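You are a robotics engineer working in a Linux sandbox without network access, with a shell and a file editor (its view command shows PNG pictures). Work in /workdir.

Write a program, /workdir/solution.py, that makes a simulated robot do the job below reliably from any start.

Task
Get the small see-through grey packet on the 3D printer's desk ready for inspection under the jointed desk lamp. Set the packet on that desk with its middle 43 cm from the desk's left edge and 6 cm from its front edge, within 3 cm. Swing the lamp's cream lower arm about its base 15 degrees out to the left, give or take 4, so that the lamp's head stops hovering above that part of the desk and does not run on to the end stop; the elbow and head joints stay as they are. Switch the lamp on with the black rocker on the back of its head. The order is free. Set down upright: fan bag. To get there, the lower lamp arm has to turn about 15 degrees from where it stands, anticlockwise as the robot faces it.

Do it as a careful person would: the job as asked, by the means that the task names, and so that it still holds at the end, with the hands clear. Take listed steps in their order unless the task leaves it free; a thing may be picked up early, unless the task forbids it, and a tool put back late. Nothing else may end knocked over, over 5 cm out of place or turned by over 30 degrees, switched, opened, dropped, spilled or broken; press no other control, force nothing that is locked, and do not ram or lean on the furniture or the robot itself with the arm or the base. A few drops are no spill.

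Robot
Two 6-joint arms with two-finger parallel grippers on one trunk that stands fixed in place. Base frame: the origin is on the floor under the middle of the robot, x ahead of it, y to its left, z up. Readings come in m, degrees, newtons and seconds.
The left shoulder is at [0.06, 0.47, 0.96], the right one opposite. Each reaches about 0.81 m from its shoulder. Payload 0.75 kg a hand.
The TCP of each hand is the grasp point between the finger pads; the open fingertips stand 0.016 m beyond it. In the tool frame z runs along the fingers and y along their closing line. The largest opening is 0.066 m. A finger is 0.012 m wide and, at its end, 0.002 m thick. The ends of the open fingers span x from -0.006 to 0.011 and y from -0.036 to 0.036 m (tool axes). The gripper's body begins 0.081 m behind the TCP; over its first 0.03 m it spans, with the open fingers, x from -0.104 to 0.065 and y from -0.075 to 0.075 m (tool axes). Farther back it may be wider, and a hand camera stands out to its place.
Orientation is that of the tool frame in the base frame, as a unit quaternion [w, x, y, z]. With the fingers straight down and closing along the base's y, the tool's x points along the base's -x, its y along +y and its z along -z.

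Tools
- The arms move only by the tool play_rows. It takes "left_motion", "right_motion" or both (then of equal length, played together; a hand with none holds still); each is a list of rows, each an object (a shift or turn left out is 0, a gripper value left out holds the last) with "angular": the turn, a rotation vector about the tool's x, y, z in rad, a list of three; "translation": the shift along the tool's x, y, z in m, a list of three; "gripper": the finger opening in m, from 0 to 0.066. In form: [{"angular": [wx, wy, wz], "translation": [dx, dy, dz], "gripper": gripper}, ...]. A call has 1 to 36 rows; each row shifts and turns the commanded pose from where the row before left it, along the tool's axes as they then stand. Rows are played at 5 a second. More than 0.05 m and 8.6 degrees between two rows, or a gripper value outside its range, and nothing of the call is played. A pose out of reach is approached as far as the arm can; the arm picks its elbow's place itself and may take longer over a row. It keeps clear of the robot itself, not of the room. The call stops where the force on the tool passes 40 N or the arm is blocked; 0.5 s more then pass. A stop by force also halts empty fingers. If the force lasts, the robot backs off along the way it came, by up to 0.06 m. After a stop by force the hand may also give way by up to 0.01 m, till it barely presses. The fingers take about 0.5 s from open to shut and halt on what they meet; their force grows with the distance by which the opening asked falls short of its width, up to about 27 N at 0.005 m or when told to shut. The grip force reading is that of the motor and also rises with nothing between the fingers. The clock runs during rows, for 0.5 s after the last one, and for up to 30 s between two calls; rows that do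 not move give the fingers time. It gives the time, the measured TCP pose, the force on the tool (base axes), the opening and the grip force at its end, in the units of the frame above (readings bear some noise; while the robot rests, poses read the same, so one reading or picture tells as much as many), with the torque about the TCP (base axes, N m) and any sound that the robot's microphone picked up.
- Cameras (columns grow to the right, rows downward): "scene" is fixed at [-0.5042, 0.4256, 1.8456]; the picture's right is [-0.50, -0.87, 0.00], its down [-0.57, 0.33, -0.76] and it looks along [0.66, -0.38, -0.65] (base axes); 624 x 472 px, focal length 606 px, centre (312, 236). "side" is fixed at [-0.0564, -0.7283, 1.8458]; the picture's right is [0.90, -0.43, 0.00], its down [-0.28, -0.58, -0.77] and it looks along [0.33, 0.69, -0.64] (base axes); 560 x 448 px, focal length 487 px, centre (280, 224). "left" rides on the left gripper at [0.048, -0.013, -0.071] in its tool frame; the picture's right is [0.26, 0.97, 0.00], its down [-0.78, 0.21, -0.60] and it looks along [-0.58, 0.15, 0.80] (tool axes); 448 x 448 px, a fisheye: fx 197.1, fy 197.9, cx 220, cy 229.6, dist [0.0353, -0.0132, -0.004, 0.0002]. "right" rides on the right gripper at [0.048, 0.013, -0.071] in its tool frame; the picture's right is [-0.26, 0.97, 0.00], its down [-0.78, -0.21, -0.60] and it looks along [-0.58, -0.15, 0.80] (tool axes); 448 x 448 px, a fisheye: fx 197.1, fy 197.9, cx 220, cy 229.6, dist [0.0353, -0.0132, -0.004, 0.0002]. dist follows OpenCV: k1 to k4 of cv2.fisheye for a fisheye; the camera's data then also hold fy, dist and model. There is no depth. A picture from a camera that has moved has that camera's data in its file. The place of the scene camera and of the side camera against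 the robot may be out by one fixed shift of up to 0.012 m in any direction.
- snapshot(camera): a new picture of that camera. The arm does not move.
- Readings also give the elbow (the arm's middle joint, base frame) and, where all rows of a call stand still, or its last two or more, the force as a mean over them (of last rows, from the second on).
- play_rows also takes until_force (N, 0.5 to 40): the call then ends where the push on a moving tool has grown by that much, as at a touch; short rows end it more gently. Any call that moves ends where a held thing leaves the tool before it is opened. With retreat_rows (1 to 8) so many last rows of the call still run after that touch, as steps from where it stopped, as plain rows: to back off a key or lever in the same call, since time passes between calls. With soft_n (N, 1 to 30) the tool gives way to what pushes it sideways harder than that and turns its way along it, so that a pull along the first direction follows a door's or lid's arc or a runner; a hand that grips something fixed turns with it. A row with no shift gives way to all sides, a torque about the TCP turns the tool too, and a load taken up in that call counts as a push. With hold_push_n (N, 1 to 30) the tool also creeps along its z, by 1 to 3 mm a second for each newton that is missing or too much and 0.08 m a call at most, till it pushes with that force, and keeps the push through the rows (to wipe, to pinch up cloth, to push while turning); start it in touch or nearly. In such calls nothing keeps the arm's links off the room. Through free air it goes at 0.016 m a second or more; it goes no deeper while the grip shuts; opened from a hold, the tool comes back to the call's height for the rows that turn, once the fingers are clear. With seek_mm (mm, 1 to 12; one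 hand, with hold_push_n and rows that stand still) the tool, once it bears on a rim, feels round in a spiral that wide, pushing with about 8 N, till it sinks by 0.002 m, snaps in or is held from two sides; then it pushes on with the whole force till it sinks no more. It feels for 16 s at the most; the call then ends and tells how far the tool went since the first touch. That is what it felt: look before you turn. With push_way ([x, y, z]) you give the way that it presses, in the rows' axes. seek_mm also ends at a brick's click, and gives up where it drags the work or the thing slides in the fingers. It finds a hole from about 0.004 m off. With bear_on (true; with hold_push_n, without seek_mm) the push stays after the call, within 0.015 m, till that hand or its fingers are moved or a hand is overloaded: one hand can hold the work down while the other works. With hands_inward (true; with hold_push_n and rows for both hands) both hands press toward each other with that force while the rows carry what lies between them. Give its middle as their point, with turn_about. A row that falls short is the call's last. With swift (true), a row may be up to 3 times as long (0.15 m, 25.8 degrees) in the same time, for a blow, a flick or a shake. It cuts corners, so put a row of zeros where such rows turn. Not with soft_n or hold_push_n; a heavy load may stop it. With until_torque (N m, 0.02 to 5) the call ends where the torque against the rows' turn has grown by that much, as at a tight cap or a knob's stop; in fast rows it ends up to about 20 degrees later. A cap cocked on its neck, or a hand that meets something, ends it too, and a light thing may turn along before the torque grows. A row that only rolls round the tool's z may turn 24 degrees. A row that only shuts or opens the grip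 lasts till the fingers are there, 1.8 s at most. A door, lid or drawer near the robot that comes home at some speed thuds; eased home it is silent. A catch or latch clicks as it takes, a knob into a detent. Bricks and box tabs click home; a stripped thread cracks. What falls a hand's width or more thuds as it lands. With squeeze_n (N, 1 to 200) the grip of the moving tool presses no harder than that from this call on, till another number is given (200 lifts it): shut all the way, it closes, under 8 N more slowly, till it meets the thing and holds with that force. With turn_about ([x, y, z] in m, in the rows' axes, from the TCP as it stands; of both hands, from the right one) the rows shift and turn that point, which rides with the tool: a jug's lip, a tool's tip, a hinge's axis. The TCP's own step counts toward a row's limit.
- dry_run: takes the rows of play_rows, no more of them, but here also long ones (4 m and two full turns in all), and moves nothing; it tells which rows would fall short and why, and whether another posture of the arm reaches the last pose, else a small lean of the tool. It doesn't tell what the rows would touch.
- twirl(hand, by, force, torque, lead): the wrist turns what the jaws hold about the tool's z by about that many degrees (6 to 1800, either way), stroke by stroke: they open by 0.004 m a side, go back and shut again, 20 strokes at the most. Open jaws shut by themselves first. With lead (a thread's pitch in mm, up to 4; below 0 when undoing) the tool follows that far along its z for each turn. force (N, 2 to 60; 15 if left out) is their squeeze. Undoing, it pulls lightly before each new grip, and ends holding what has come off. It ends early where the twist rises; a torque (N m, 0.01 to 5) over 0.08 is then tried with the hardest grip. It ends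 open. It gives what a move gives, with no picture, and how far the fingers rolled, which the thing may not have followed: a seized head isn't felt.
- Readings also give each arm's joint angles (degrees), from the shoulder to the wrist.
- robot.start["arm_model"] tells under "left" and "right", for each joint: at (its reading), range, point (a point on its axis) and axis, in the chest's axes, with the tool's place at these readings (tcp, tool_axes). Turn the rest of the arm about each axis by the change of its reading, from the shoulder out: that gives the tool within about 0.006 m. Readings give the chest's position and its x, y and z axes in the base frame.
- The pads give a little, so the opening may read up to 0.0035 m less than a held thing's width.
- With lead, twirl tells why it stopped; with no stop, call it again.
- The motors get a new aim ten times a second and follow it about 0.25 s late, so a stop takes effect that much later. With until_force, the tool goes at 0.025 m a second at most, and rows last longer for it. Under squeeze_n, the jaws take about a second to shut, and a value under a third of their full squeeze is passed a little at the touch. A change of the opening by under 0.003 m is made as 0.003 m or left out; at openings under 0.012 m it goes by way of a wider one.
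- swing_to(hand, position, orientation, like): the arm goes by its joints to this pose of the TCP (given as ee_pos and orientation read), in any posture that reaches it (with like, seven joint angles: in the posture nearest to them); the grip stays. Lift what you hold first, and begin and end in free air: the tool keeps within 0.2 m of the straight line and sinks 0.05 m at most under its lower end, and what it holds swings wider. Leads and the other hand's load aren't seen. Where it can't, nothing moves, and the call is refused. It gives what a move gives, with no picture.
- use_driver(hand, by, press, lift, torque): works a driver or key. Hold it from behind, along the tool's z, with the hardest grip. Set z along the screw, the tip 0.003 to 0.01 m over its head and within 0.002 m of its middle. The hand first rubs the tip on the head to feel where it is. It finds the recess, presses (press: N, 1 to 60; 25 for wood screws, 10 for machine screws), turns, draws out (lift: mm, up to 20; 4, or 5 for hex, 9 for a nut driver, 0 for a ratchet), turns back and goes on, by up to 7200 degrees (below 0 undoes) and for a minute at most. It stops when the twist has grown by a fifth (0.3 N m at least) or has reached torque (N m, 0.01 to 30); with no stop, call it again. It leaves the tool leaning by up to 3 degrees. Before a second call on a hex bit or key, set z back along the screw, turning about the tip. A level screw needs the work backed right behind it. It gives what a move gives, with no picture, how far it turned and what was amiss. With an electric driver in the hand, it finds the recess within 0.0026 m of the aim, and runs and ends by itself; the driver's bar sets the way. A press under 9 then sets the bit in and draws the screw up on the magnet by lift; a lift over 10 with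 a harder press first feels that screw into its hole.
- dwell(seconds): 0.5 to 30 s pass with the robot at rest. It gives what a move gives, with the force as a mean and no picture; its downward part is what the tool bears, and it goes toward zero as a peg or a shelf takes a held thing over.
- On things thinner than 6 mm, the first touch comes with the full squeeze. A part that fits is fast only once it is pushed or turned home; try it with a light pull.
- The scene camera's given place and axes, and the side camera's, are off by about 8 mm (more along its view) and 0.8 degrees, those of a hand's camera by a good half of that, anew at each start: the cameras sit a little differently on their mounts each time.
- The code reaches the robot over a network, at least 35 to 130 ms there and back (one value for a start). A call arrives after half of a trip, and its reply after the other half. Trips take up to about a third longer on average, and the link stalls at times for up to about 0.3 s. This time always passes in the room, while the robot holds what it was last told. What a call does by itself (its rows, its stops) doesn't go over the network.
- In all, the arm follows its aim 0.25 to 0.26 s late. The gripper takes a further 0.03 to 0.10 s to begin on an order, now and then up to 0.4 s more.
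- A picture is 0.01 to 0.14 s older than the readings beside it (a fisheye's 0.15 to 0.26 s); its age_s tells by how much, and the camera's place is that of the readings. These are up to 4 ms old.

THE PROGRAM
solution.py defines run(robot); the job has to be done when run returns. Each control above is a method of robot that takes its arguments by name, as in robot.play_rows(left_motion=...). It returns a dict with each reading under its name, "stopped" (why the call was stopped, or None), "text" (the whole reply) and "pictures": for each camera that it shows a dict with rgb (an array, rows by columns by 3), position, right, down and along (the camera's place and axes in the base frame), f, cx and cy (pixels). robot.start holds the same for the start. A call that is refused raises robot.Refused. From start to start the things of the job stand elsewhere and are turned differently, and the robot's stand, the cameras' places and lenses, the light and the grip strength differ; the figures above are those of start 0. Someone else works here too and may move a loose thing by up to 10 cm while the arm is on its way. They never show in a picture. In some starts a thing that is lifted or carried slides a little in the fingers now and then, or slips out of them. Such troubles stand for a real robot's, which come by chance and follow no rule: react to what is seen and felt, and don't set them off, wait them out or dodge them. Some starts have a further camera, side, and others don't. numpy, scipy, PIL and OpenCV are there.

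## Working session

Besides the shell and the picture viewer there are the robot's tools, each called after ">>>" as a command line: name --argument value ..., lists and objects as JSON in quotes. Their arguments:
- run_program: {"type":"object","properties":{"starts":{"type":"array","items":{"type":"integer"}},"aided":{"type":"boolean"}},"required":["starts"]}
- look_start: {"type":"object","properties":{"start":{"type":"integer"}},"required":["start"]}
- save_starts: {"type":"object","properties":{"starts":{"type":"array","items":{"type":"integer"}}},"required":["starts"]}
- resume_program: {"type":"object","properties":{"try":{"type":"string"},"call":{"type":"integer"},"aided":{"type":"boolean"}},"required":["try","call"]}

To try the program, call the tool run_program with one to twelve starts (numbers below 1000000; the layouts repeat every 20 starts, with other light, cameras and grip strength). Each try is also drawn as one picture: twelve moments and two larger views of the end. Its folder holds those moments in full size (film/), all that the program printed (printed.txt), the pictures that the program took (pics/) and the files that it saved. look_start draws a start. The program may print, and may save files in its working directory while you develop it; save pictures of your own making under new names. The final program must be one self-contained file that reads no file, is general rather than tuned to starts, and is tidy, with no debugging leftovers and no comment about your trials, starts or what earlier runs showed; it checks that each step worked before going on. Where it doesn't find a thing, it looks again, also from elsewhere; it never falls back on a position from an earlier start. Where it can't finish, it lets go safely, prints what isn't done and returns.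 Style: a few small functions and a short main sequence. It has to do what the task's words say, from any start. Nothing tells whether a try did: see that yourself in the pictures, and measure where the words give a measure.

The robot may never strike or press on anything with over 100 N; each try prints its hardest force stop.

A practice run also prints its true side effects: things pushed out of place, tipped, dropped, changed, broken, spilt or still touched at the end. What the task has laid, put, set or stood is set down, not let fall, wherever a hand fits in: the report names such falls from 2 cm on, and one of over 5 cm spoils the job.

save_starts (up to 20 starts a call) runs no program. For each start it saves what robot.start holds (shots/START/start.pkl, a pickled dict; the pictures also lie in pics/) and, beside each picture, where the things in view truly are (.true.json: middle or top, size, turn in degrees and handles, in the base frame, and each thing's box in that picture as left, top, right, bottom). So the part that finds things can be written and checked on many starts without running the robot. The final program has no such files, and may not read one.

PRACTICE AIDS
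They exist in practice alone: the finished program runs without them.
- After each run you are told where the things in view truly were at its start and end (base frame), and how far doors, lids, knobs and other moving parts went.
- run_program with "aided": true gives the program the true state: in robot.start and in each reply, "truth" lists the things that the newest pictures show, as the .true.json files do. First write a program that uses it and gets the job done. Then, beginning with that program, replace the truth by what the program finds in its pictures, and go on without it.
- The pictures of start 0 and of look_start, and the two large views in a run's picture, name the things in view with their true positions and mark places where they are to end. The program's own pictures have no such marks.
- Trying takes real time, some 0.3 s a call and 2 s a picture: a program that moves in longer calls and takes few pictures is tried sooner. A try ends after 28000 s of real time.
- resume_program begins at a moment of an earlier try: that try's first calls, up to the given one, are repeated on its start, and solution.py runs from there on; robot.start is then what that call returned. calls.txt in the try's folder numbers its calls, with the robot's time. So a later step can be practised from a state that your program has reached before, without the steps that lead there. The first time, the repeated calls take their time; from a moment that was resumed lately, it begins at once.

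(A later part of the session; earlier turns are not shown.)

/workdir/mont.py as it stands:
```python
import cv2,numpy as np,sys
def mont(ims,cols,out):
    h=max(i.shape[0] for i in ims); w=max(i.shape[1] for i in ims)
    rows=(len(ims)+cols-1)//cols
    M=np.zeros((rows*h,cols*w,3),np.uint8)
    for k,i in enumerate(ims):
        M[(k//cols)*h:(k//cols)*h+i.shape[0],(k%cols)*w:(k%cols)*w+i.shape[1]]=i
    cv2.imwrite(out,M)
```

>>> run_program --starts '[30017,41237,52357,63414,74516,85606,96701,107810,218912,329003]'

```text
start 30017: the program ran to its end; ended at 130 s after 90 calls; force stops 0; side effects: none; picture: runs/013_start30017/film.png
truly, at the start (base frame, m): fan bag middle [0.289, 0.347, 0.773], turned 50.0 degrees; printer desk top [0.313, 0.2, 0.75], turned -90.0 degrees; lower lamp arm middle [0.297, -0.164, 0.962], turned to 8.0 degrees (shut -12.0, open 25.0); desk lamp switch middle [0.195, 0.148, 1.267], turned to -12.0 degrees (shut -12.0, open 12.0); left belt knob middle [0.346, 0.385, 1.247], turned to 180.0 degrees (shut 0.0, open 270.0); printer power switch middle [0.475, 0.443, 1.152], turned to 12.0 degrees (shut -12.0, open 12.0); blue filament middle [0.584, 0.473, 1.148]; mounted spool middle [0.575, 0.52, 1.097], turned to -0.0 degrees (shut 0.0, open 360.0); remote control middle [0.575, 0.656, 1.194], turned -90.0 degrees; desk lamp head middle [0.257, 0.143, 1.228], turned to -0.0 degrees (shut -35.0, open 35.0); red screwdriver middle [0.365, -0.43, 0.747], turned -90.0 degrees; long red screwdriver middle [0.412, -0.43, 0.734], turned -60.0 degrees; grey screwdriver middle [0.413, -0.474, 0.732], turned -30.0 degrees; joystick module middle [0.34, 0.504, 0.779], turned -118.0 degrees; upper lamp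 arm middle [0.297, -0.074, 1.165], turned to -8.0 degrees (shut -10.0, open 40.0); black hex driver middle [0.46, -0.43, 0.754], turned 150.0 degrees
truly, at the end (base frame, m): fan bag middle [0.309, 0.269, 0.773], turned 52.0 degrees; printer desk top [0.313, 0.2, 0.75], turned -90.0 degrees; lower lamp arm middle [0.297, -0.12, 0.979], turned to -6.9 degrees (shut -12.0, open 25.0); desk lamp switch middle [0.196, 0.261, 1.188], turned to 12.0 degrees (shut -12.0, open 12.0); desk lamp head middle [0.257, 0.246, 1.151], turned to -0.5 degrees (shut -35.0, open 35.0); left belt knob middle [0.346, 0.385, 1.247], turned to 180.0 degrees (shut 0.0, open 270.0); red screwdriver middle [0.365, -0.43, 0.747], turned -90.0 degrees; tweezers leg middle [0.29, 0.405, 0.755], turned to 4.2 degrees (shut 0.0, open 4.0); long red screwdriver middle [0.412, -0.43, 0.734], turned -60.0 degrees; steel tweezers middle [0.297, 0.411, 0.751], turned -141.0 degrees; grey screwdriver middle [0.413, -0.474, 0.732], turned -30.0 degrees; joystick module middle [0.34, 0.504, 0.779], turned -118.0 degrees; mounted spool middle [0.575, 0.52, 1.097], turned to -0.0 degrees (shut 0.0, open 360.0); blue filament middle [0.584, 0.473, 1.148]; black hex driver middle [0.46, -0.43, 0.754], turned 150.0 degrees; blank plastic card middle [0.331, 0.606, 0.75], turned -116.0 degrees
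truly, parts that move: lower lamp arm turns from -12 (shut) to 25 (open) degrees: 8 at the start, -6.9 to 8 on the way, -6.9 at the end; desk lamp switch turns from -12 (shut) to 12 (open) degrees: -12 at the start, -12 to 12 on the way, 12 at the end; left belt knob turns from 0 (shut) to 270 (open) degrees: 180 at the start, 180 to 180 on the way, 180 at the end; printer power switch turns from -12 (shut) to 12 (open) degrees: 12 at the start, 12 to 12 on the way, 12 at the end; mounted spool turns from 0 (shut) to 360 (open) degrees: -0 at the start, -0 to -0 on the way, -0 at the end; desk lamp head turns from -35 (shut) to 35 (open) degrees: -0 at the start, -0.5 to -0 on the way, -0.5 at the end; upper lamp arm turns from -10 (shut) to 40 (open) degrees: -8 at the start, -8.7 to -8 on the way, -8.7 at the end; tweezers leg turns from 0 (shut) to 4 (open) degrees: 4.2 at the start, 4.2 to 4.2 on the way, 4.2 at the end

start 41237: the program ran to its end; ended at 125 s after 90 calls; force stops 0; side effects: none; picture: runs/013_start41237/film.png
truly, at the start (base frame, m): fan bag middle [0.289, 0.347, 0.773], turned 50.0 degrees; printer desk top [0.313, 0.2, 0.75], turned -90.0 degrees; lower lamp arm middle [0.297, -0.164, 0.962], turned to 8.0 degrees (shut -12.0, open 25.0); desk lamp switch middle [0.195, 0.148, 1.267], turned to -12.0 degrees (shut -12.0, open 12.0); left belt knob middle [0.346, 0.385, 1.247], turned to 180.0 degrees (shut 0.0, open 270.0); printer power switch middle [0.475, 0.443, 1.152], turned to 12.0 degrees (shut -12.0, open 12.0); blue filament middle [0.584, 0.473, 1.148]; mounted spool middle [0.575, 0.52, 1.097], turned to -0.0 degrees (shut 0.0, open 360.0); remote control middle [0.575, 0.656, 1.194], turned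 -90.0 degrees; desk lamp head middle [0.257, 0.143, 1.228], turned to -0.0 degrees (shut -35.0, open 35.0); red screwdriver middle [0.365, -0.43, 0.747], turned -90.0 degrees; long red screwdriver middle [0.412, -0.43, 0.734], turned -60.0 degrees; grey screwdriver middle [0.413, -0.474, 0.732], turned -30.0 degrees; joystick module middle [0.34, 0.504, 0.779], turned -118.0 degrees; upper lamp arm middle [0.297, -0.074, 1.165], turned to -8.0 degrees (shut -10.0, open 40.0); black hex driver middle [0.46, -0.43, 0.754], turned 150.0 degrees
truly, at the end (base frame, m): fan bag middle [0.309, 0.268, 0.773], turned 51.0 degrees; printer desk top [0.313, 0.2, 0.75], turned -90.0 degrees; lower lamp arm middle [0.297, -0.12, 0.979], turned to -6.8 degrees (shut -12.0, open 25.0); desk lamp switch middle [0.196, 0.26, 1.19], turned to 12.0 degrees (shut -12.0, open 12.0); desk lamp head middle [0.257, 0.245, 1.153], turned to -0.4 degrees (shut -35.0, open 35.0); left belt knob middle [0.346, 0.385, 1.247], turned to 180.0 degrees (shut 0.0, open 270.0); printer power switch middle [0.475, 0.443, 1.152], turned to 12.0 degrees (shut -12.0, open 12.0); red screwdriver middle [0.365, -0.43, 0.747], turned -90.0 degrees; tweezers leg middle [0.29, 0.405, 0.755], turned to 4.2 degrees (shut 0.0, open 4.0); long red screwdriver middle [0.412, -0.43, 0.734], turned -60.0 degrees; steel tweezers middle [0.297, 0.411, 0.751], turned -141.0 degrees; grey screwdriver middle [0.413, -0.474, 0.732], turned -30.0 degrees; joystick module middle [0.34, 0.504, 0.779], turned -118.0 degrees; mounted spool middle [0.575, 0.52, 1.097], turned to -0.0 degrees (shut 0.0, open 360.0); blue filament middle [0.584, 0.473, 1.148]; black hex driver middle [0.46, -0.43, 0.754], turned 150.0 degrees
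truly, parts that move: lower lamp arm turns from -12 (shut) to 25 (open) degrees: 8 at the start, -6.8 to 8 on the way, -6.8 at the end; desk lamp switch turns from -12 (shut) to 12 (open) degrees: -12 at the start, -12 to 12 on the way, 12 at the end; left belt knob turns from 0 (shut) to 270 (open) degrees: 180 at the start, 180 to 180 on the way, 180 at the end; printer power switch turns from -12 (shut) to 12 (open) degrees: 12 at the start, 12 to 12 on the way, 12 at the end; mounted spool turns from 0 (shut) to 360 (open) degrees: -0 at the start, -0 to -0 on the way, -0 at the end; desk lamp head turns from -35 (shut) to 35 (open) degrees: -0 at the start, -0.4 to -0 on the way, -0.4 at the end; upper lamp arm turns from -10 (shut) to 40 (open) degrees: -8 at the start, -8.5 to -8 on the way, -8.5 at the end; tweezers leg turns from 0 (shut) to 4 (open) degrees: 4.2 at the start, 4.2 to 4.2 on the way, 4.2 at the end

start 52357: the program ran to its end; ended at 145 s after 101 calls; force stops 0; side effects: none; picture: runs/013_start52357/film.png
truly, at the start (base frame, m): fan bag middle [0.289, 0.347, 0.773], turned 50.0 degrees; printer desk top [0.313, 0.2, 0.75], turned -90.0 degrees; lower lamp arm middle [0.297, -0.164, 0.962], turned to 8.0 degrees (shut -12.0, open 25.0); desk lamp switch middle [0.195, 0.148, 1.267], turned to -12.0 degrees (shut -12.0, open 12.0); printer power switch middle [0.475, 0.443, 1.152], turned to 12.0 degrees (shut -12.0, open 12.0); blue filament middle [0.584, 0.473, 1.148]; mounted spool middle [0.575, 0.52, 1.097], turned to -0.0 degrees (shut 0.0, open 360.0); remote control middle [0.575, 0.656, 1.194], turned -90.0 degrees; desk lamp head middle [0.257, 0.143, 1.228], turned to -0.0 degrees (shut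 -35.0, open 35.0); printer menu dial middle [0.599, 0.525, 1.303], turned to 0.0 degrees (shut 0.0, open 300.0); red screwdriver middle [0.365, -0.43, 0.747], turned -90.0 degrees; long red screwdriver middle [0.412, -0.43, 0.734], turned -60.0 degrees; grey screwdriver middle [0.413, -0.474, 0.732], turned -30.0 degrees; joystick module middle [0.34, 0.504, 0.779], turned -118.0 degrees; upper lamp arm middle [0.297, -0.074, 1.165], turned to -8.0 degrees (shut -10.0, open 40.0); black hex driver middle [0.46, -0.43, 0.754], turned 150.0 degrees
truly, at the end (base frame, m): fan bag middle [0.306, 0.274, 0.773], turned 46.0 degrees; printer desk top [0.313, 0.2, 0.75], turned -90.0 degrees; lower lamp arm middle [0.297, -0.12, 0.979], turned to -6.9 degrees (shut -12.0, open 25.0); desk lamp switch middle [0.196, 0.261, 1.186], turned to 12.0 degrees (shut -12.0, open 12.0); desk lamp head middle [0.257, 0.246, 1.15], turned to -0.4 degrees (shut -35.0, open 35.0); left belt knob middle [0.346, 0.385, 1.247], turned to 180.0 degrees (shut 0.0, open 270.0); printer power switch middle [0.475, 0.443, 1.152], turned to 12.0 degrees (shut -12.0, open 12.0); red screwdriver middle [0.365, -0.43, 0.747], turned -90.0 degrees; tweezers leg middle [0.29, 0.405, 0.755], turned to 4.2 degrees (shut 0.0, open 4.0); long red screwdriver middle [0.412, -0.43, 0.734], turned -60.0 degrees; steel tweezers middle [0.297, 0.411, 0.751], turned -141.0 degrees; grey screwdriver middle [0.413, -0.474, 0.732], turned -30.0 degrees; joystick module middle [0.34, 0.504, 0.779], turned -118.0 degrees; mounted spool middle [0.575, 0.52, 1.097], turned to -0.0 degrees (shut 0.0, open 360.0); blue filament middle [0.584, 0.473, 1.148]; blank plastic card middle [0.331, 0.606, 0.75], turned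 -116.0 degrees
truly, parts that move: lower lamp arm turns from -12 (shut) to 25 (open) degrees: 8 at the start, -6.9 to 8 on the way, -6.9 at the end; desk lamp switch turns from -12 (shut) to 12 (open) degrees: -12 at the start, -12 to 12 on the way, 12 at the end; printer power switch turns from -12 (shut) to 12 (open) degrees: 12 at the start, 12 to 12 on the way, 12 at the end; mounted spool turns from 0 (shut) to 360 (open) degrees: -0 at the start, -0 to -0 on the way, -0 at the end; desk lamp head turns from -35 (shut) to 35 (open) degrees: -0 at the start, -0.4 to -0 on the way, -0.4 at the end; printer menu dial turns from 0 (shut) to 300 (open) degrees: 0 at the start, 0 to 0 on the way, 0 at the end; upper lamp arm turns from -10 (shut) to 40 (open) degrees: -8 at the start, -8.9 to -8 on the way, -8.9 at the end; tweezers leg turns from 0 (shut) to 4 (open) degrees: 4.2 at the start, 4.2 to 4.2 on the way, 4.2 at the end
Looking again: the packet is no longer where it was

start 63414: the program ran to its end; ended at 142 s after 101 calls; force stops 0; side effects: none; picture: runs/013_start63414/film.png
truly, at the start (base frame, m): fan bag middle [0.383, 0.337, 0.773], turned 87.0 degrees; printer desk top [0.363, 0.2, 0.75], turned -90.0 degrees; lower lamp arm middle [0.347, -0.164, 0.962], turned to 8.0 degrees (shut -12.0, open 25.0); desk lamp switch middle [0.245, 0.148, 1.267], turned to -12.0 degrees (shut -12.0, open 12.0); left belt knob middle [0.396, 0.385, 1.247], turned to 180.0 degrees (shut 0.0, open 270.0); printer power switch middle [0.525, 0.443, 1.152], turned to 12.0 degrees (shut -12.0, open 12.0); blue filament middle [0.634, 0.473, 1.148]; mounted spool middle [0.625, 0.52, 1.097], turned to -0.0 degrees (shut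 0.0, open 360.0); desk lamp head middle [0.307, 0.143, 1.228], turned to -0.0 degrees (shut -35.0, open 35.0); remote control middle [0.625, 0.656, 1.194], turned -90.0 degrees; red screwdriver middle [0.415, -0.43, 0.747], turned -90.0 degrees; long red screwdriver middle [0.462, -0.43, 0.734], turned -60.0 degrees; upper lamp arm middle [0.347, -0.074, 1.165], turned to -8.0 degrees (shut -10.0, open 40.0); joystick module middle [0.39, 0.504, 0.779], turned -118.0 degrees; grey screwdriver middle [0.463, -0.474, 0.732], turned -30.0 degrees; tweezers leg middle [0.34, 0.405, 0.755], turned to 4.2 degrees (shut 0.0, open 4.0)
truly, at the end (base frame, m): fan bag middle [0.363, 0.272, 0.773], turned 95.0 degrees; printer desk top [0.363, 0.2, 0.75], turned -90.0 degrees; lower lamp arm middle [0.347, -0.119, 0.979], turned to -7.4 degrees (shut -12.0, open 25.0); desk lamp switch middle [0.246, 0.264, 1.184], turned to 12.0 degrees (shut -12.0, open 12.0); desk lamp head middle [0.307, 0.248, 1.147], turned to -0.4 degrees (shut -35.0, open 35.0); left belt knob middle [0.396, 0.385, 1.247], turned to 180.0 degrees (shut 0.0, open 270.0); printer power switch middle [0.525, 0.443, 1.152], turned to 12.0 degrees (shut -12.0, open 12.0); tweezers leg middle [0.34, 0.405, 0.755], turned to 4.2 degrees (shut 0.0, open 4.0); steel tweezers middle [0.347, 0.411, 0.751], turned -141.0 degrees; red screwdriver middle [0.415, -0.43, 0.747], turned -90.0 degrees; joystick module middle [0.39, 0.504, 0.779], turned -118.0 degrees; long red screwdriver middle [0.462, -0.43, 0.734], turned -60.0 degrees; blank plastic card middle [0.381, 0.606, 0.75], turned -116.0 degrees; grey screwdriver middle [0.463, -0.474, 0.732], turned -30.0 degrees
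truly, parts that move: lower lamp arm turns from -12 (shut) to 25 (open) degrees: 8 at the start, -7.4 to 8.2 on the way, -7.4 at the end; desk lamp switch turns from -12 (shut) to 12 (open) degrees: -12 at the start, -12 to 12 on the way, 12 at the end; left belt knob turns from 0 (shut) to 270 (open) degrees: 180 at the start, 180 to 180 on the way, 180 at the end; printer power switch turns from -12 (shut) to 12 (open) degrees: 12 at the start, 12 to 12 on the way, 12 at the end; mounted spool turns from 0 (shut) to 360 (open) degrees: -0 at the start, -0 to -0 on the way, -0 at the end; desk lamp head turns from -35 (shut) to 35 (open) degrees: -0 at the start, -0.4 to -0 on the way, -0.4 at the end; upper lamp arm turns from -10 (shut) to 40 (open) degrees: -8 at the start, -8.9 to -8 on the way, -8.9 at the end; tweezers leg turns from 0 (shut) to 4 (open) degrees: 4.2 at the start, 4.2 to 4.2 on the way, 4.2 at the end
Looking again: the packet is no longer where it was

start 74516: the program ran to its end; ended at 123 s after 90 calls; force stops 0; side effects: none; picture: runs/013_start74516/film.png
truly, at the start (base frame, m): fan bag middle [0.387, 0.335, 0.773], turned 81.0 degrees; printer desk top [0.363, 0.2, 0.75], turned -90.0 degrees; lower lamp arm middle [0.347, -0.164, 0.962], turned to 8.0 degrees (shut -12.0, open 25.0); desk lamp switch middle [0.245, 0.148, 1.267], turned to -12.0 degrees (shut -12.0, open 12.0); left belt knob middle [0.396, 0.385, 1.247], turned to 180.0 degrees (shut 0.0, open 270.0); printer power switch middle [0.525, 0.443, 1.152], turned to 12.0 degrees (shut -12.0, open 12.0); blue filament middle [0.634, 0.473, 1.148]; mounted spool middle [0.625, 0.52, 1.097], turned to -0.0 degrees (shut 0.0, open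 360.0); desk lamp head middle [0.307, 0.143, 1.228], turned to -0.0 degrees (shut -35.0, open 35.0); remote control middle [0.625, 0.656, 1.194], turned -90.0 degrees; red screwdriver middle [0.415, -0.43, 0.747], turned -90.0 degrees; long red screwdriver middle [0.462, -0.43, 0.734], turned -60.0 degrees; upper lamp arm middle [0.347, -0.074, 1.165], turned to -8.0 degrees (shut -10.0, open 40.0); joystick module middle [0.39, 0.504, 0.779], turned -118.0 degrees; grey screwdriver middle [0.463, -0.474, 0.732], turned -30.0 degrees; tweezers leg middle [0.34, 0.405, 0.755], turned to 4.2 degrees (shut 0.0, open 4.0)
truly, at the end (base frame, m): fan bag middle [0.358, 0.269, 0.773], turned 84.0 degrees; printer desk top [0.363, 0.2, 0.75], turned -90.0 degrees; lower lamp arm middle [0.347, -0.118, 0.979], turned to -7.5 degrees (shut -12.0, open 25.0); desk lamp switch middle [0.246, 0.265, 1.186], turned to 12.0 degrees (shut -12.0, open 12.0); desk lamp head middle [0.307, 0.249, 1.149], turned to -0.4 degrees (shut -35.0, open 35.0); left belt knob middle [0.396, 0.385, 1.247], turned to 180.0 degrees (shut 0.0, open 270.0); printer power switch middle [0.525, 0.443, 1.152], turned to 12.0 degrees (shut -12.0, open 12.0); tweezers leg middle [0.34, 0.405, 0.755], turned to 4.2 degrees (shut 0.0, open 4.0); steel tweezers middle [0.347, 0.411, 0.751], turned -141.0 degrees; red screwdriver middle [0.415, -0.43, 0.747], turned -90.0 degrees; joystick module middle [0.39, 0.504, 0.779], turned -118.0 degrees; long red screwdriver middle [0.462, -0.43, 0.734], turned -60.0 degrees; blank plastic card middle [0.381, 0.606, 0.75], turned -116.0 degrees; grey screwdriver middle [0.463, -0.474, 0.732], turned -30.0 degrees
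truly, parts that move: lower lamp arm turns from -12 (shut) to 25 (open) degrees: 8 at the start, -7.5 to 8.1 on the way, -7.5 at the end; desk lamp switch turns from -12 (shut) to 12 (open) degrees: -12 at the start, -12 to 12 on the way, 12 at the end; left belt knob turns from 0 (shut) to 270 (open) degrees: 180 at the start, 180 to 180 on the way, 180 at the end; printer power switch turns from -12 (shut) to 12 (open) degrees: 12 at the start, 12 to 12 on the way, 12 at the end; mounted spool turns from 0 (shut) to 360 (open) degrees: -0 at the start, -0 to -0 on the way, -0 at the end; desk lamp head turns from -35 (shut) to 35 (open) degrees: -0 at the start, -0.4 to -0 on the way, -0.4 at the end; upper lamp arm turns from -10 (shut) to 40 (open) degrees: -8 at the start, -8.5 to -8 on the way, -8.5 at the end; tweezers leg turns from 0 (shut) to 4 (open) degrees: 4.2 at the start, 4.2 to 4.2 on the way, 4.2 at the end

start 85606: the program ran to its end; ended at 129 s after 90 calls; force stops 0; side effects: none; picture: runs/013_start85606/film.png
truly, at the start (base frame, m): fan bag middle [0.335, 0.338, 0.773], turned 15.0 degrees; printer desk top [0.313, 0.2, 0.75], turned -90.0 degrees; lower lamp arm middle [0.297, -0.164, 0.962], turned to 8.0 degrees (shut -12.0, open 25.0); desk lamp switch middle [0.195, 0.148, 1.267], turned to -12.0 degrees (shut -12.0, open 12.0); left belt knob middle [0.346, 0.385, 1.247], turned to 180.0 degrees (shut 0.0, open 270.0); printer power switch middle [0.475, 0.443, 1.152], turned to 12.0 degrees (shut -12.0, open 12.0); blue filament middle [0.584, 0.473, 1.148]; mounted spool middle [0.575, 0.52, 1.097], turned to -0.0 degrees (shut 0.0, open 360.0); desk lamp head middle [0.257, 0.143, 1.228],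 turned to -0.0 degrees (shut -35.0, open 35.0); remote control middle [0.575, 0.656, 1.194], turned -90.0 degrees; red screwdriver middle [0.365, -0.43, 0.747], turned -90.0 degrees; long red screwdriver middle [0.412, -0.43, 0.734], turned -60.0 degrees; grey screwdriver middle [0.413, -0.474, 0.732], turned -30.0 degrees; joystick module middle [0.34, 0.504, 0.779], turned -118.0 degrees; upper lamp arm middle [0.297, -0.074, 1.165], turned to -8.0 degrees (shut -10.0, open 40.0); black hex driver middle [0.46, -0.43, 0.754], turned 150.0 degrees
truly, at the end (base frame, m): fan bag middle [0.315, 0.273, 0.773], turned 13.0 degrees; printer desk top [0.313, 0.2, 0.75], turned -90.0 degrees; lower lamp arm middle [0.297, -0.12, 0.979], turned to -7.1 degrees (shut -12.0, open 25.0); desk lamp switch middle [0.196, 0.262, 1.187], turned to 12.0 degrees (shut -12.0, open 12.0); desk lamp head middle [0.257, 0.247, 1.15], turned to -0.4 degrees (shut -35.0, open 35.0); left belt knob middle [0.346, 0.385, 1.247], turned to 180.0 degrees (shut 0.0, open 270.0); printer power switch middle [0.475, 0.443, 1.152], turned to 12.0 degrees (shut -12.0, open 12.0); red screwdriver middle [0.365, -0.43, 0.747], turned -90.0 degrees; tweezers leg middle [0.29, 0.405, 0.755], turned to 4.2 degrees (shut 0.0, open 4.0); steel tweezers middle [0.297, 0.411, 0.751], turned -141.0 degrees; long red screwdriver middle [0.412, -0.43, 0.734], turned -60.0 degrees; grey screwdriver middle [0.413, -0.474, 0.732], turned -30.0 degrees; joystick module middle [0.34, 0.504, 0.779], turned -118.0 degrees; mounted spool middle [0.575, 0.52, 1.097], turned to -0.0 degrees (shut 0.0, open 360.0); blue filament middle [0.584, 0.473, 1.148]; blank plastic card middle [0.331, 0.606, 0.75], turned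 -116.0 degrees
truly, parts that move: lower lamp arm turns from -12 (shut) to 25 (open) degrees: 8 at the start, -7.1 to 8 on the way, -7.1 at the end; desk lamp switch turns from -12 (shut) to 12 (open) degrees: -12 at the start, -12 to 12 on the way, 12 at the end; left belt knob turns from 0 (shut) to 270 (open) degrees: 180 at the start, 180 to 180 on the way, 180 at the end; printer power switch turns from -12 (shut) to 12 (open) degrees: 12 at the start, 12 to 12 on the way, 12 at the end; mounted spool turns from 0 (shut) to 360 (open) degrees: -0 at the start, -0 to -0 on the way, -0 at the end; desk lamp head turns from -35 (shut) to 35 (open) degrees: -0 at the start, -0.4 to -0 on the way, -0.4 at the end; upper lamp arm turns from -10 (shut) to 40 (open) degrees: -8 at the start, -8.8 to -8 on the way, -8.8 at the end; tweezers leg turns from 0 (shut) to 4 (open) degrees: 4.2 at the start, 4.2 to 4.2 on the way, 4.2 at the end

start 96701: the program ran to its end; ended at 127 s after 90 calls; force stops 0; side effects: none; picture: runs/013_start96701/film.png
truly, at the start (base frame, m): fan bag middle [0.271, 0.29, 0.773], turned -153.0 degrees; printer desk top [0.313, 0.15, 0.75], turned -90.0 degrees; lower lamp arm middle [0.297, -0.214, 0.962], turned to 8.0 degrees (shut -12.0, open 25.0); desk lamp switch middle [0.195, 0.098, 1.267], turned to -12.0 degrees (shut -12.0, open 12.0); left belt knob middle [0.346, 0.335, 1.247], turned to 180.0 degrees (shut 0.0, open 270.0); printer power switch middle [0.475, 0.393, 1.152], turned to 12.0 degrees (shut -12.0, open 12.0); mounted spool middle [0.575, 0.47, 1.097], turned to -0.0 degrees (shut 0.0, open 360.0); blue filament middle [0.584, 0.423, 1.148]; remote control middle [0.575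, 0.606, 1.194], turned -90.0 degrees; printer menu dial middle [0.599, 0.475, 1.303], turned to 0.0 degrees (shut 0.0, open 300.0); upper lamp arm middle [0.297, -0.124, 1.165], turned to -8.0 degrees (shut -10.0, open 40.0); red screwdriver middle [0.365, -0.48, 0.747], turned -90.0 degrees; long red screwdriver middle [0.412, -0.48, 0.734], turned -60.0 degrees; right belt knob middle [0.347, -0.11, 1.247], turned to 180.0 degrees (shut 0.0, open 270.0); joystick module middle [0.34, 0.454, 0.779], turned -118.0 degrees; desk lamp head middle [0.257, 0.093, 1.228], turned to -0.0 degrees (shut -35.0, open 35.0)
truly, at the end (base frame, m): fan bag middle [0.316, 0.226, 0.773], turned -152.0 degrees; printer desk top [0.313, 0.15, 0.75], turned -90.0 degrees; lower lamp arm middle [0.297, -0.169, 0.979], turned to -7.1 degrees (shut -12.0, open 25.0); desk lamp switch middle [0.196, 0.212, 1.186], turned to 12.0 degrees (shut -12.0, open 12.0); left belt knob middle [0.346, 0.335, 1.247], turned to 180.0 degrees (shut 0.0, open 270.0); desk lamp head middle [0.257, 0.197, 1.15], turned to -0.4 degrees (shut -35.0, open 35.0); red screwdriver middle [0.365, -0.48, 0.747], turned -90.0 degrees; joystick module middle [0.34, 0.454, 0.779], turned -118.0 degrees; long red screwdriver middle [0.412, -0.48, 0.734], turned -60.0 degrees; tweezers leg middle [0.29, 0.355, 0.755], turned to 4.2 degrees (shut 0.0, open 4.0); blank plastic card middle [0.331, 0.556, 0.75], turned -116.0 degrees; grey screwdriver middle [0.413, -0.524, 0.732], turned -30.0 degrees; mounted spool middle [0.575, 0.47, 1.097], turned to -0.0 degrees (shut 0.0, open 360.0); black hex driver middle [0.46, -0.48, 0.754], turned 150.0 degrees; blue filament middle [0.584, 0.423, 1.148]; right belt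 knob middle [0.347, -0.11, 1.247], turned to 180.0 degrees (shut 0.0, open 270.0)
truly, parts that move: lower lamp arm turns from -12 (shut) to 25 (open) degrees: 8 at the start, -7.1 to 8 on the way, -7.1 at the end; desk lamp switch turns from -12 (shut) to 12 (open) degrees: -12 at the start, -12 to 12 on the way, 12 at the end; left belt knob turns from 0 (shut) to 270 (open) degrees: 180 at the start, 180 to 180 on the way, 180 at the end; printer power switch turns from -12 (shut) to 12 (open) degrees: 12 at the start, 12 to 12 on the way, 12 at the end; mounted spool turns from 0 (shut) to 360 (open) degrees: -0 at the start, -0 to -0 on the way, -0 at the end; printer menu dial turns from 0 (shut) to 300 (open) degrees: 0 at the start, 0 to 0 on the way, 0 at the end; upper lamp arm turns from -10 (shut) to 40 (open) degrees: -8 at the start, -8.8 to -8 on the way, -8.8 at the end; right belt knob turns from 0 (shut) to 270 (open) degrees: 180 at the start, 180 to 180 on the way, 180 at the end

start 107810: the program ran to its end; ended at 139 s after 101 calls; force stops 0; side effects: none; picture: runs/013_start107810/film.png
truly, at the start (base frame, m): fan bag middle [0.27, 0.278, 0.773], turned 106.0 degrees; printer desk top [0.313, 0.15, 0.75], turned -90.0 degrees; lower lamp arm middle [0.297, -0.214, 0.962], turned to 8.0 degrees (shut -12.0, open 25.0); desk lamp switch middle [0.195, 0.098, 1.267], turned to -12.0 degrees (shut -12.0, open 12.0); left belt knob middle [0.346, 0.335, 1.247], turned to 180.0 degrees (shut 0.0, open 270.0); printer power switch middle [0.475, 0.393, 1.152], turned to 12.0 degrees (shut -12.0, open 12.0); mounted spool middle [0.575, 0.47, 1.097], turned to -0.0 degrees (shut 0.0, open 360.0); blue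 filament middle [0.584, 0.423, 1.148]; remote control middle [0.575, 0.606, 1.194], turned -90.0 degrees; printer menu dial middle [0.599, 0.475, 1.303], turned to 0.0 degrees (shut 0.0, open 300.0); upper lamp arm middle [0.297, -0.124, 1.165], turned to -8.0 degrees (shut -10.0, open 40.0); red screwdriver middle [0.365, -0.48, 0.747], turned -90.0 degrees; right belt knob middle [0.347, -0.11, 1.247], turned to 180.0 degrees (shut 0.0, open 270.0); long red screwdriver middle [0.412, -0.48, 0.734], turned -60.0 degrees; joystick module middle [0.34, 0.454, 0.779], turned -118.0 degrees; desk lamp head middle [0.257, 0.093, 1.228], turned to -0.0 degrees (shut -35.0, open 35.0)
truly, at the end (base frame, m): fan bag middle [0.312, 0.219, 0.773], turned 115.0 degrees; printer desk top [0.313, 0.15, 0.75], turned -90.0 degrees; lower lamp arm middle [0.297, -0.171, 0.979], turned to -6.6 degrees (shut -12.0, open 25.0); desk lamp switch middle [0.196, 0.209, 1.19], turned to 12.0 degrees (shut -12.0, open 12.0); left belt knob middle [0.346, 0.335, 1.247], turned to 180.0 degrees (shut 0.0, open 270.0); desk lamp head middle [0.257, 0.194, 1.153], turned to -0.4 degrees (shut -35.0, open 35.0); red screwdriver middle [0.365, -0.48, 0.747], turned -90.0 degrees; joystick module middle [0.34, 0.454, 0.779], turned -118.0 degrees; tweezers leg middle [0.29, 0.355, 0.755], turned to 4.2 degrees (shut 0.0, open 4.0); long red screwdriver middle [0.412, -0.48, 0.734], turned -60.0 degrees; blank plastic card middle [0.331, 0.556, 0.75], turned -116.0 degrees; grey screwdriver middle [0.413, -0.524, 0.732], turned -30.0 degrees; mounted spool middle [0.575, 0.47, 1.097], turned to -0.0 degrees (shut 0.0, open 360.0); blue filament middle [0.584, 0.423, 1.148]; right belt knob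 middle [0.347, -0.11, 1.247], turned to 180.0 degrees (shut 0.0, open 270.0); black hex driver middle [0.46, -0.48, 0.754], turned 150.0 degrees
truly, parts that move: lower lamp arm turns from -12 (shut) to 25 (open) degrees: 8 at the start, -6.6 to 8.1 on the way, -6.6 at the end; desk lamp switch turns from -12 (shut) to 12 (open) degrees: -12 at the start, -12 to 12 on the way, 12 at the end; left belt knob turns from 0 (shut) to 270 (open) degrees: 180 at the start, 180 to 180 on the way, 180 at the end; printer power switch turns from -12 (shut) to 12 (open) degrees: 12 at the start, 12 to 12 on the way, 12 at the end; mounted spool turns from 0 (shut) to 360 (open) degrees: -0 at the start, -0 to -0 on the way, -0 at the end; printer menu dial turns from 0 (shut) to 300 (open) degrees: 0 at the start, 0 to 0 on the way, 0 at the end; upper lamp arm turns from -10 (shut) to 40 (open) degrees: -8 at the start, -8.7 to -8 on the way, -8.7 at the end; right belt knob turns from 0 (shut) to 270 (open) degrees: 180 at the start, 180 to 180 on the way, 180 at the end
Looking again: the packet is no longer where it was

start 218912: the program ran to its end; ended at 132 s after 90 calls; force stops 0; side effects: none; picture: runs/013_start218912/film.png
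truly, at the start (base frame, m): fan bag middle [0.342, 0.348, 0.773], turned 99.0 degrees; printer desk top [0.363, 0.2, 0.75], turned -90.0 degrees; lower lamp arm middle [0.347, -0.164, 0.962], turned to 8.0 degrees (shut -12.0, open 25.0); desk lamp switch middle [0.245, 0.148, 1.267], turned to -12.0 degrees (shut -12.0, open 12.0); left belt knob middle [0.396, 0.385, 1.247], turned to 180.0 degrees (shut 0.0, open 270.0); printer power switch middle [0.525, 0.443, 1.152], turned to 12.0 degrees (shut -12.0, open 12.0); blue filament middle [0.634, 0.473, 1.148]; mounted spool middle [0.625, 0.52, 1.097], turned to -0.0 degrees (shut 0.0, open 360.0); desk lamp head middle [0.307, 0.143, 1.228], turned to -0.0 degrees (shut -35.0, open 35.0); remote control middle [0.625, 0.656, 1.194], turned -90.0 degrees; red screwdriver middle [0.415, -0.43, 0.747], turned -90.0 degrees; long red screwdriver middle [0.462, -0.43, 0.734], turned -60.0 degrees; upper lamp arm middle [0.347, -0.074, 1.165], turned to -8.0 degrees (shut -10.0, open 40.0); joystick module middle [0.39, 0.504, 0.779], turned -118.0 degrees; grey screwdriver middle [0.463, -0.474, 0.732], turned -30.0 degrees; tweezers leg middle [0.34, 0.405, 0.755], turned to 4.2 degrees (shut 0.0, open 4.0)
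truly, at the end (base frame, m): fan bag middle [0.362, 0.263, 0.773], turned 98.0 degrees; printer desk top [0.363, 0.2, 0.75], turned -90.0 degrees; lower lamp arm middle [0.347, -0.12, 0.979], turned to -6.9 degrees (shut -12.0, open 25.0); desk lamp switch middle [0.246, 0.261, 1.189], turned to 12.0 degrees (shut -12.0, open 12.0); desk lamp head middle [0.307, 0.246, 1.152], turned to -0.4 degrees (shut -35.0, open 35.0); left belt knob middle [0.396, 0.385, 1.247], turned to 180.0 degrees (shut 0.0, open 270.0); printer power switch middle [0.525, 0.443, 1.152], turned to 12.0 degrees (shut -12.0, open 12.0); tweezers leg middle [0.342, 0.404, 0.755], turned to 4.2 degrees (shut 0.0, open 4.0); steel tweezers middle [0.349, 0.41, 0.751], turned -141.0 degrees; red screwdriver middle [0.415, -0.43, 0.747], turned -90.0 degrees; joystick module middle [0.39, 0.504, 0.779], turned -118.0 degrees; long red screwdriver middle [0.462, -0.43, 0.734], turned -60.0 degrees; blank plastic card middle [0.381, 0.606, 0.75], turned -116.0 degrees; grey screwdriver middle [0.463, -0.474, 0.732], turned -30.0 degrees
truly, parts that move: lower lamp arm turns from -12 (shut) to 25 (open) degrees: 8 at the start, -6.9 to 8 on the way, -6.9 at the end; desk lamp switch turns from -12 (shut) to 12 (open) degrees: -12 at the start, -12 to 12 on the way, 12 at the end; left belt knob turns from 0 (shut) to 270 (open) degrees: 180 at the start, 180 to 180 on the way, 180 at the end; printer power switch turns from -12 (shut) to 12 (open) degrees: 12 at the start, 12 to 12 on the way, 12 at the end; mounted spool turns from 0 (shut) to 360 (open) degrees: -0 at the start, -0 to -0 on the way, -0 at the end; desk lamp head turns from -35 (shut) to 35 (open) degrees: -0 at the start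, -0.4 to -0 on the way, -0.4 at the end; upper lamp arm turns from -10 (shut) to 40 (open) degrees: -8 at the start, -8.6 to -8 on the way, -8.6 at the end; tweezers leg turns from 0 (shut) to 4 (open) degrees: 4.2 at the start, 1.9 to 4.2 on the way, 4.2 at the end

start 329003: the program ran to its end; ended at 124 s after 90 calls; force stops 0; side effects: none; picture: runs/013_start329003/film.png
truly, at the start (base frame, m): fan bag middle [0.358, 0.345, 0.773], turned -86.0 degrees; printer desk top [0.363, 0.2, 0.75], turned -90.0 degrees; lower lamp arm middle [0.347, -0.164, 0.962], turned to 8.0 degrees (shut -12.0, open 25.0); desk lamp switch middle [0.245, 0.148, 1.267], turned to -12.0 degrees (shut -12.0, open 12.0); left belt knob middle [0.396, 0.385, 1.247], turned to 180.0 degrees (shut 0.0, open 270.0); printer power switch middle [0.525, 0.443, 1.152], turned to 12.0 degrees (shut -12.0, open 12.0); blue filament middle [0.634, 0.473, 1.148]; desk lamp head middle [0.307, 0.143, 1.228], turned to -0.0 degrees (shut -35.0, open 35.0); mounted spool middle [0.625, 0.52, 1.097], turned to -0.0 degrees (shut 0.0, open 360.0); remote control middle [0.625, 0.656, 1.194], turned -90.0 degrees; red screwdriver middle [0.415, -0.43, 0.747], turned -90.0 degrees; long red screwdriver middle [0.462, -0.43, 0.734], turned -60.0 degrees; upper lamp arm middle [0.347, -0.074, 1.165], turned to -8.0 degrees (shut -10.0, open 40.0); joystick module middle [0.39, 0.504, 0.779], turned -118.0 degrees; tweezers leg middle [0.34, 0.405, 0.755], turned to 4.2 degrees (shut 0.0, open 4.0); grey screwdriver middle [0.463, -0.474, 0.732], turned -30.0 degrees
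truly, at the end (base frame, m): fan bag middle [0.359, 0.273, 0.773], turned -87.0 degrees; printer desk top [0.363, 0.2, 0.75], turned -90.0 degrees; lower lamp arm middle [0.347, -0.118, 0.979], turned to -7.4 degrees (shut -12.0, open 25.0); desk lamp switch middle [0.246, 0.264, 1.186], turned to 12.0 degrees (shut -12.0, open 12.0); desk lamp head middle [0.307, 0.249, 1.149], turned to -0.4 degrees (shut -35.0, open 35.0); left belt knob middle [0.396, 0.385, 1.247], turned to 180.0 degrees (shut 0.0, open 270.0); printer power switch middle [0.525, 0.443, 1.152], turned to 12.0 degrees (shut -12.0, open 12.0); tweezers leg middle [0.34, 0.405, 0.755], turned to 4.2 degrees (shut 0.0, open 4.0); steel tweezers middle [0.347, 0.411, 0.751], turned -141.0 degrees; red screwdriver middle [0.415, -0.43, 0.747], turned -90.0 degrees; joystick module middle [0.39, 0.504, 0.779], turned -118.0 degrees; long red screwdriver middle [0.462, -0.43, 0.734], turned -60.0 degrees; grey screwdriver middle [0.463, -0.474, 0.732], turned -30.0 degrees; blank plastic card middle [0.381, 0.606, 0.75], turned -116.0 degrees
truly, parts that move: lower lamp arm turns from -12 (shut) to 25 (open) degrees: 8 at the start, -7.4 to 8 on the way, -7.4 at the end; desk lamp switch turns from -12 (shut) to 12 (open) degrees: -12 at the start, -12 to 12 on the way, 12 at the end; left belt knob turns from 0 (shut) to 270 (open) degrees: 180 at the start, 180 to 180 on the way, 180 at the end; printer power switch turns from -12 (shut) to 12 (open) degrees: 12 at the start, 12 to 12 on the way, 12 at the end; desk lamp head turns from -35 (shut) to 35 (open) degrees: -0 at the start, -0.4 to -0 on the way, -0.4 at the end; mounted spool turns from 0 (shut) to 360 (open) degrees: -0 at the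 start, -0 to -0 on the way, -0 at the end; upper lamp arm turns from -10 (shut) to 40 (open) degrees: -8 at the start, -8.6 to -8 on the way, -8.6 at the end; tweezers leg turns from 0 (shut) to 4 (open) degrees: 4.2 at the start, 4.2 to 4.2 on the way, 4.2 at the end
```

```bash
cd /workdir && python3 - <<'E'
import cv2,glob,numpy as np
from mont import mont
ims=[]
for r in ('011_start1917','013_start52357','013_start63414','013_start107810'):
    fs=sorted(glob.glob(f'runs/{r}/pics/*_left.png'))[6:10]
    for f in (fs[0],fs[3]):
        im=cv2.imread(f); im=(255*(im/255.)**0.7).astype(np.uint8)[50:230,30:330]
        im=cv2.resize(im,None,fx=1.6,fy=1.6,interpolation=cv2.INTER_CUBIC)
        cv2.putText(im,r[4:]+' '+f[-12:-9],(5,20),0,0.6,(0,255,0),2); ims.append(im)
mont(ims,2,'view/a.png')
E
cmp solution.py final.py && cmp solution.py runs/013_start329003/solution.py && echo same; python3 -m pyflakes solution.py 2>&1 | head; grep -nE 'open\(|pickle|truth|note\(|TODO|imwrite' solution.py; wc -l solution.py; cat runs/01[013]_*/printed.txt | sort | uniq -c
```

```text
same
python3.13: No module named pyflakes
443 solution.py
      5 Looking again: the packet is no longer where it was
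```

View /workdir/view/a.png

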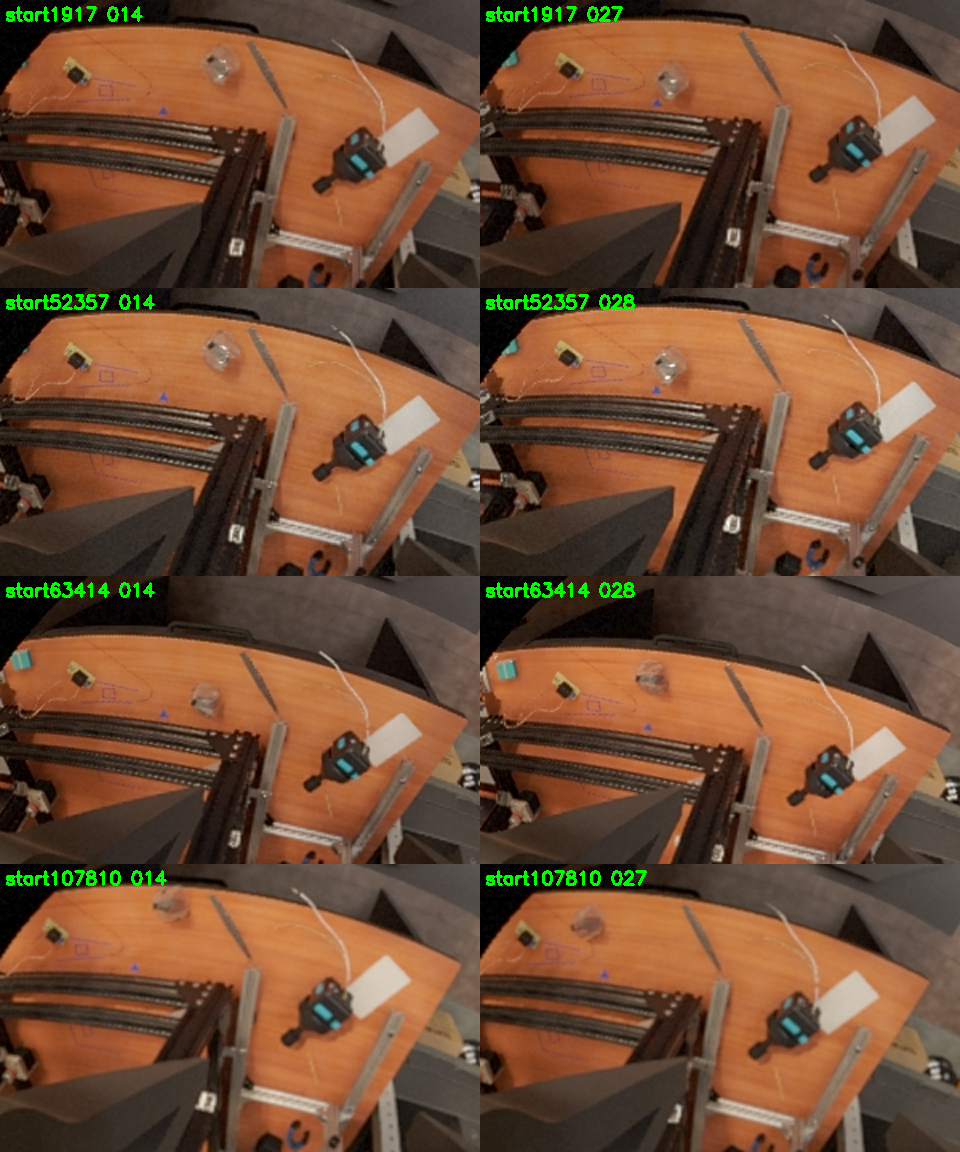

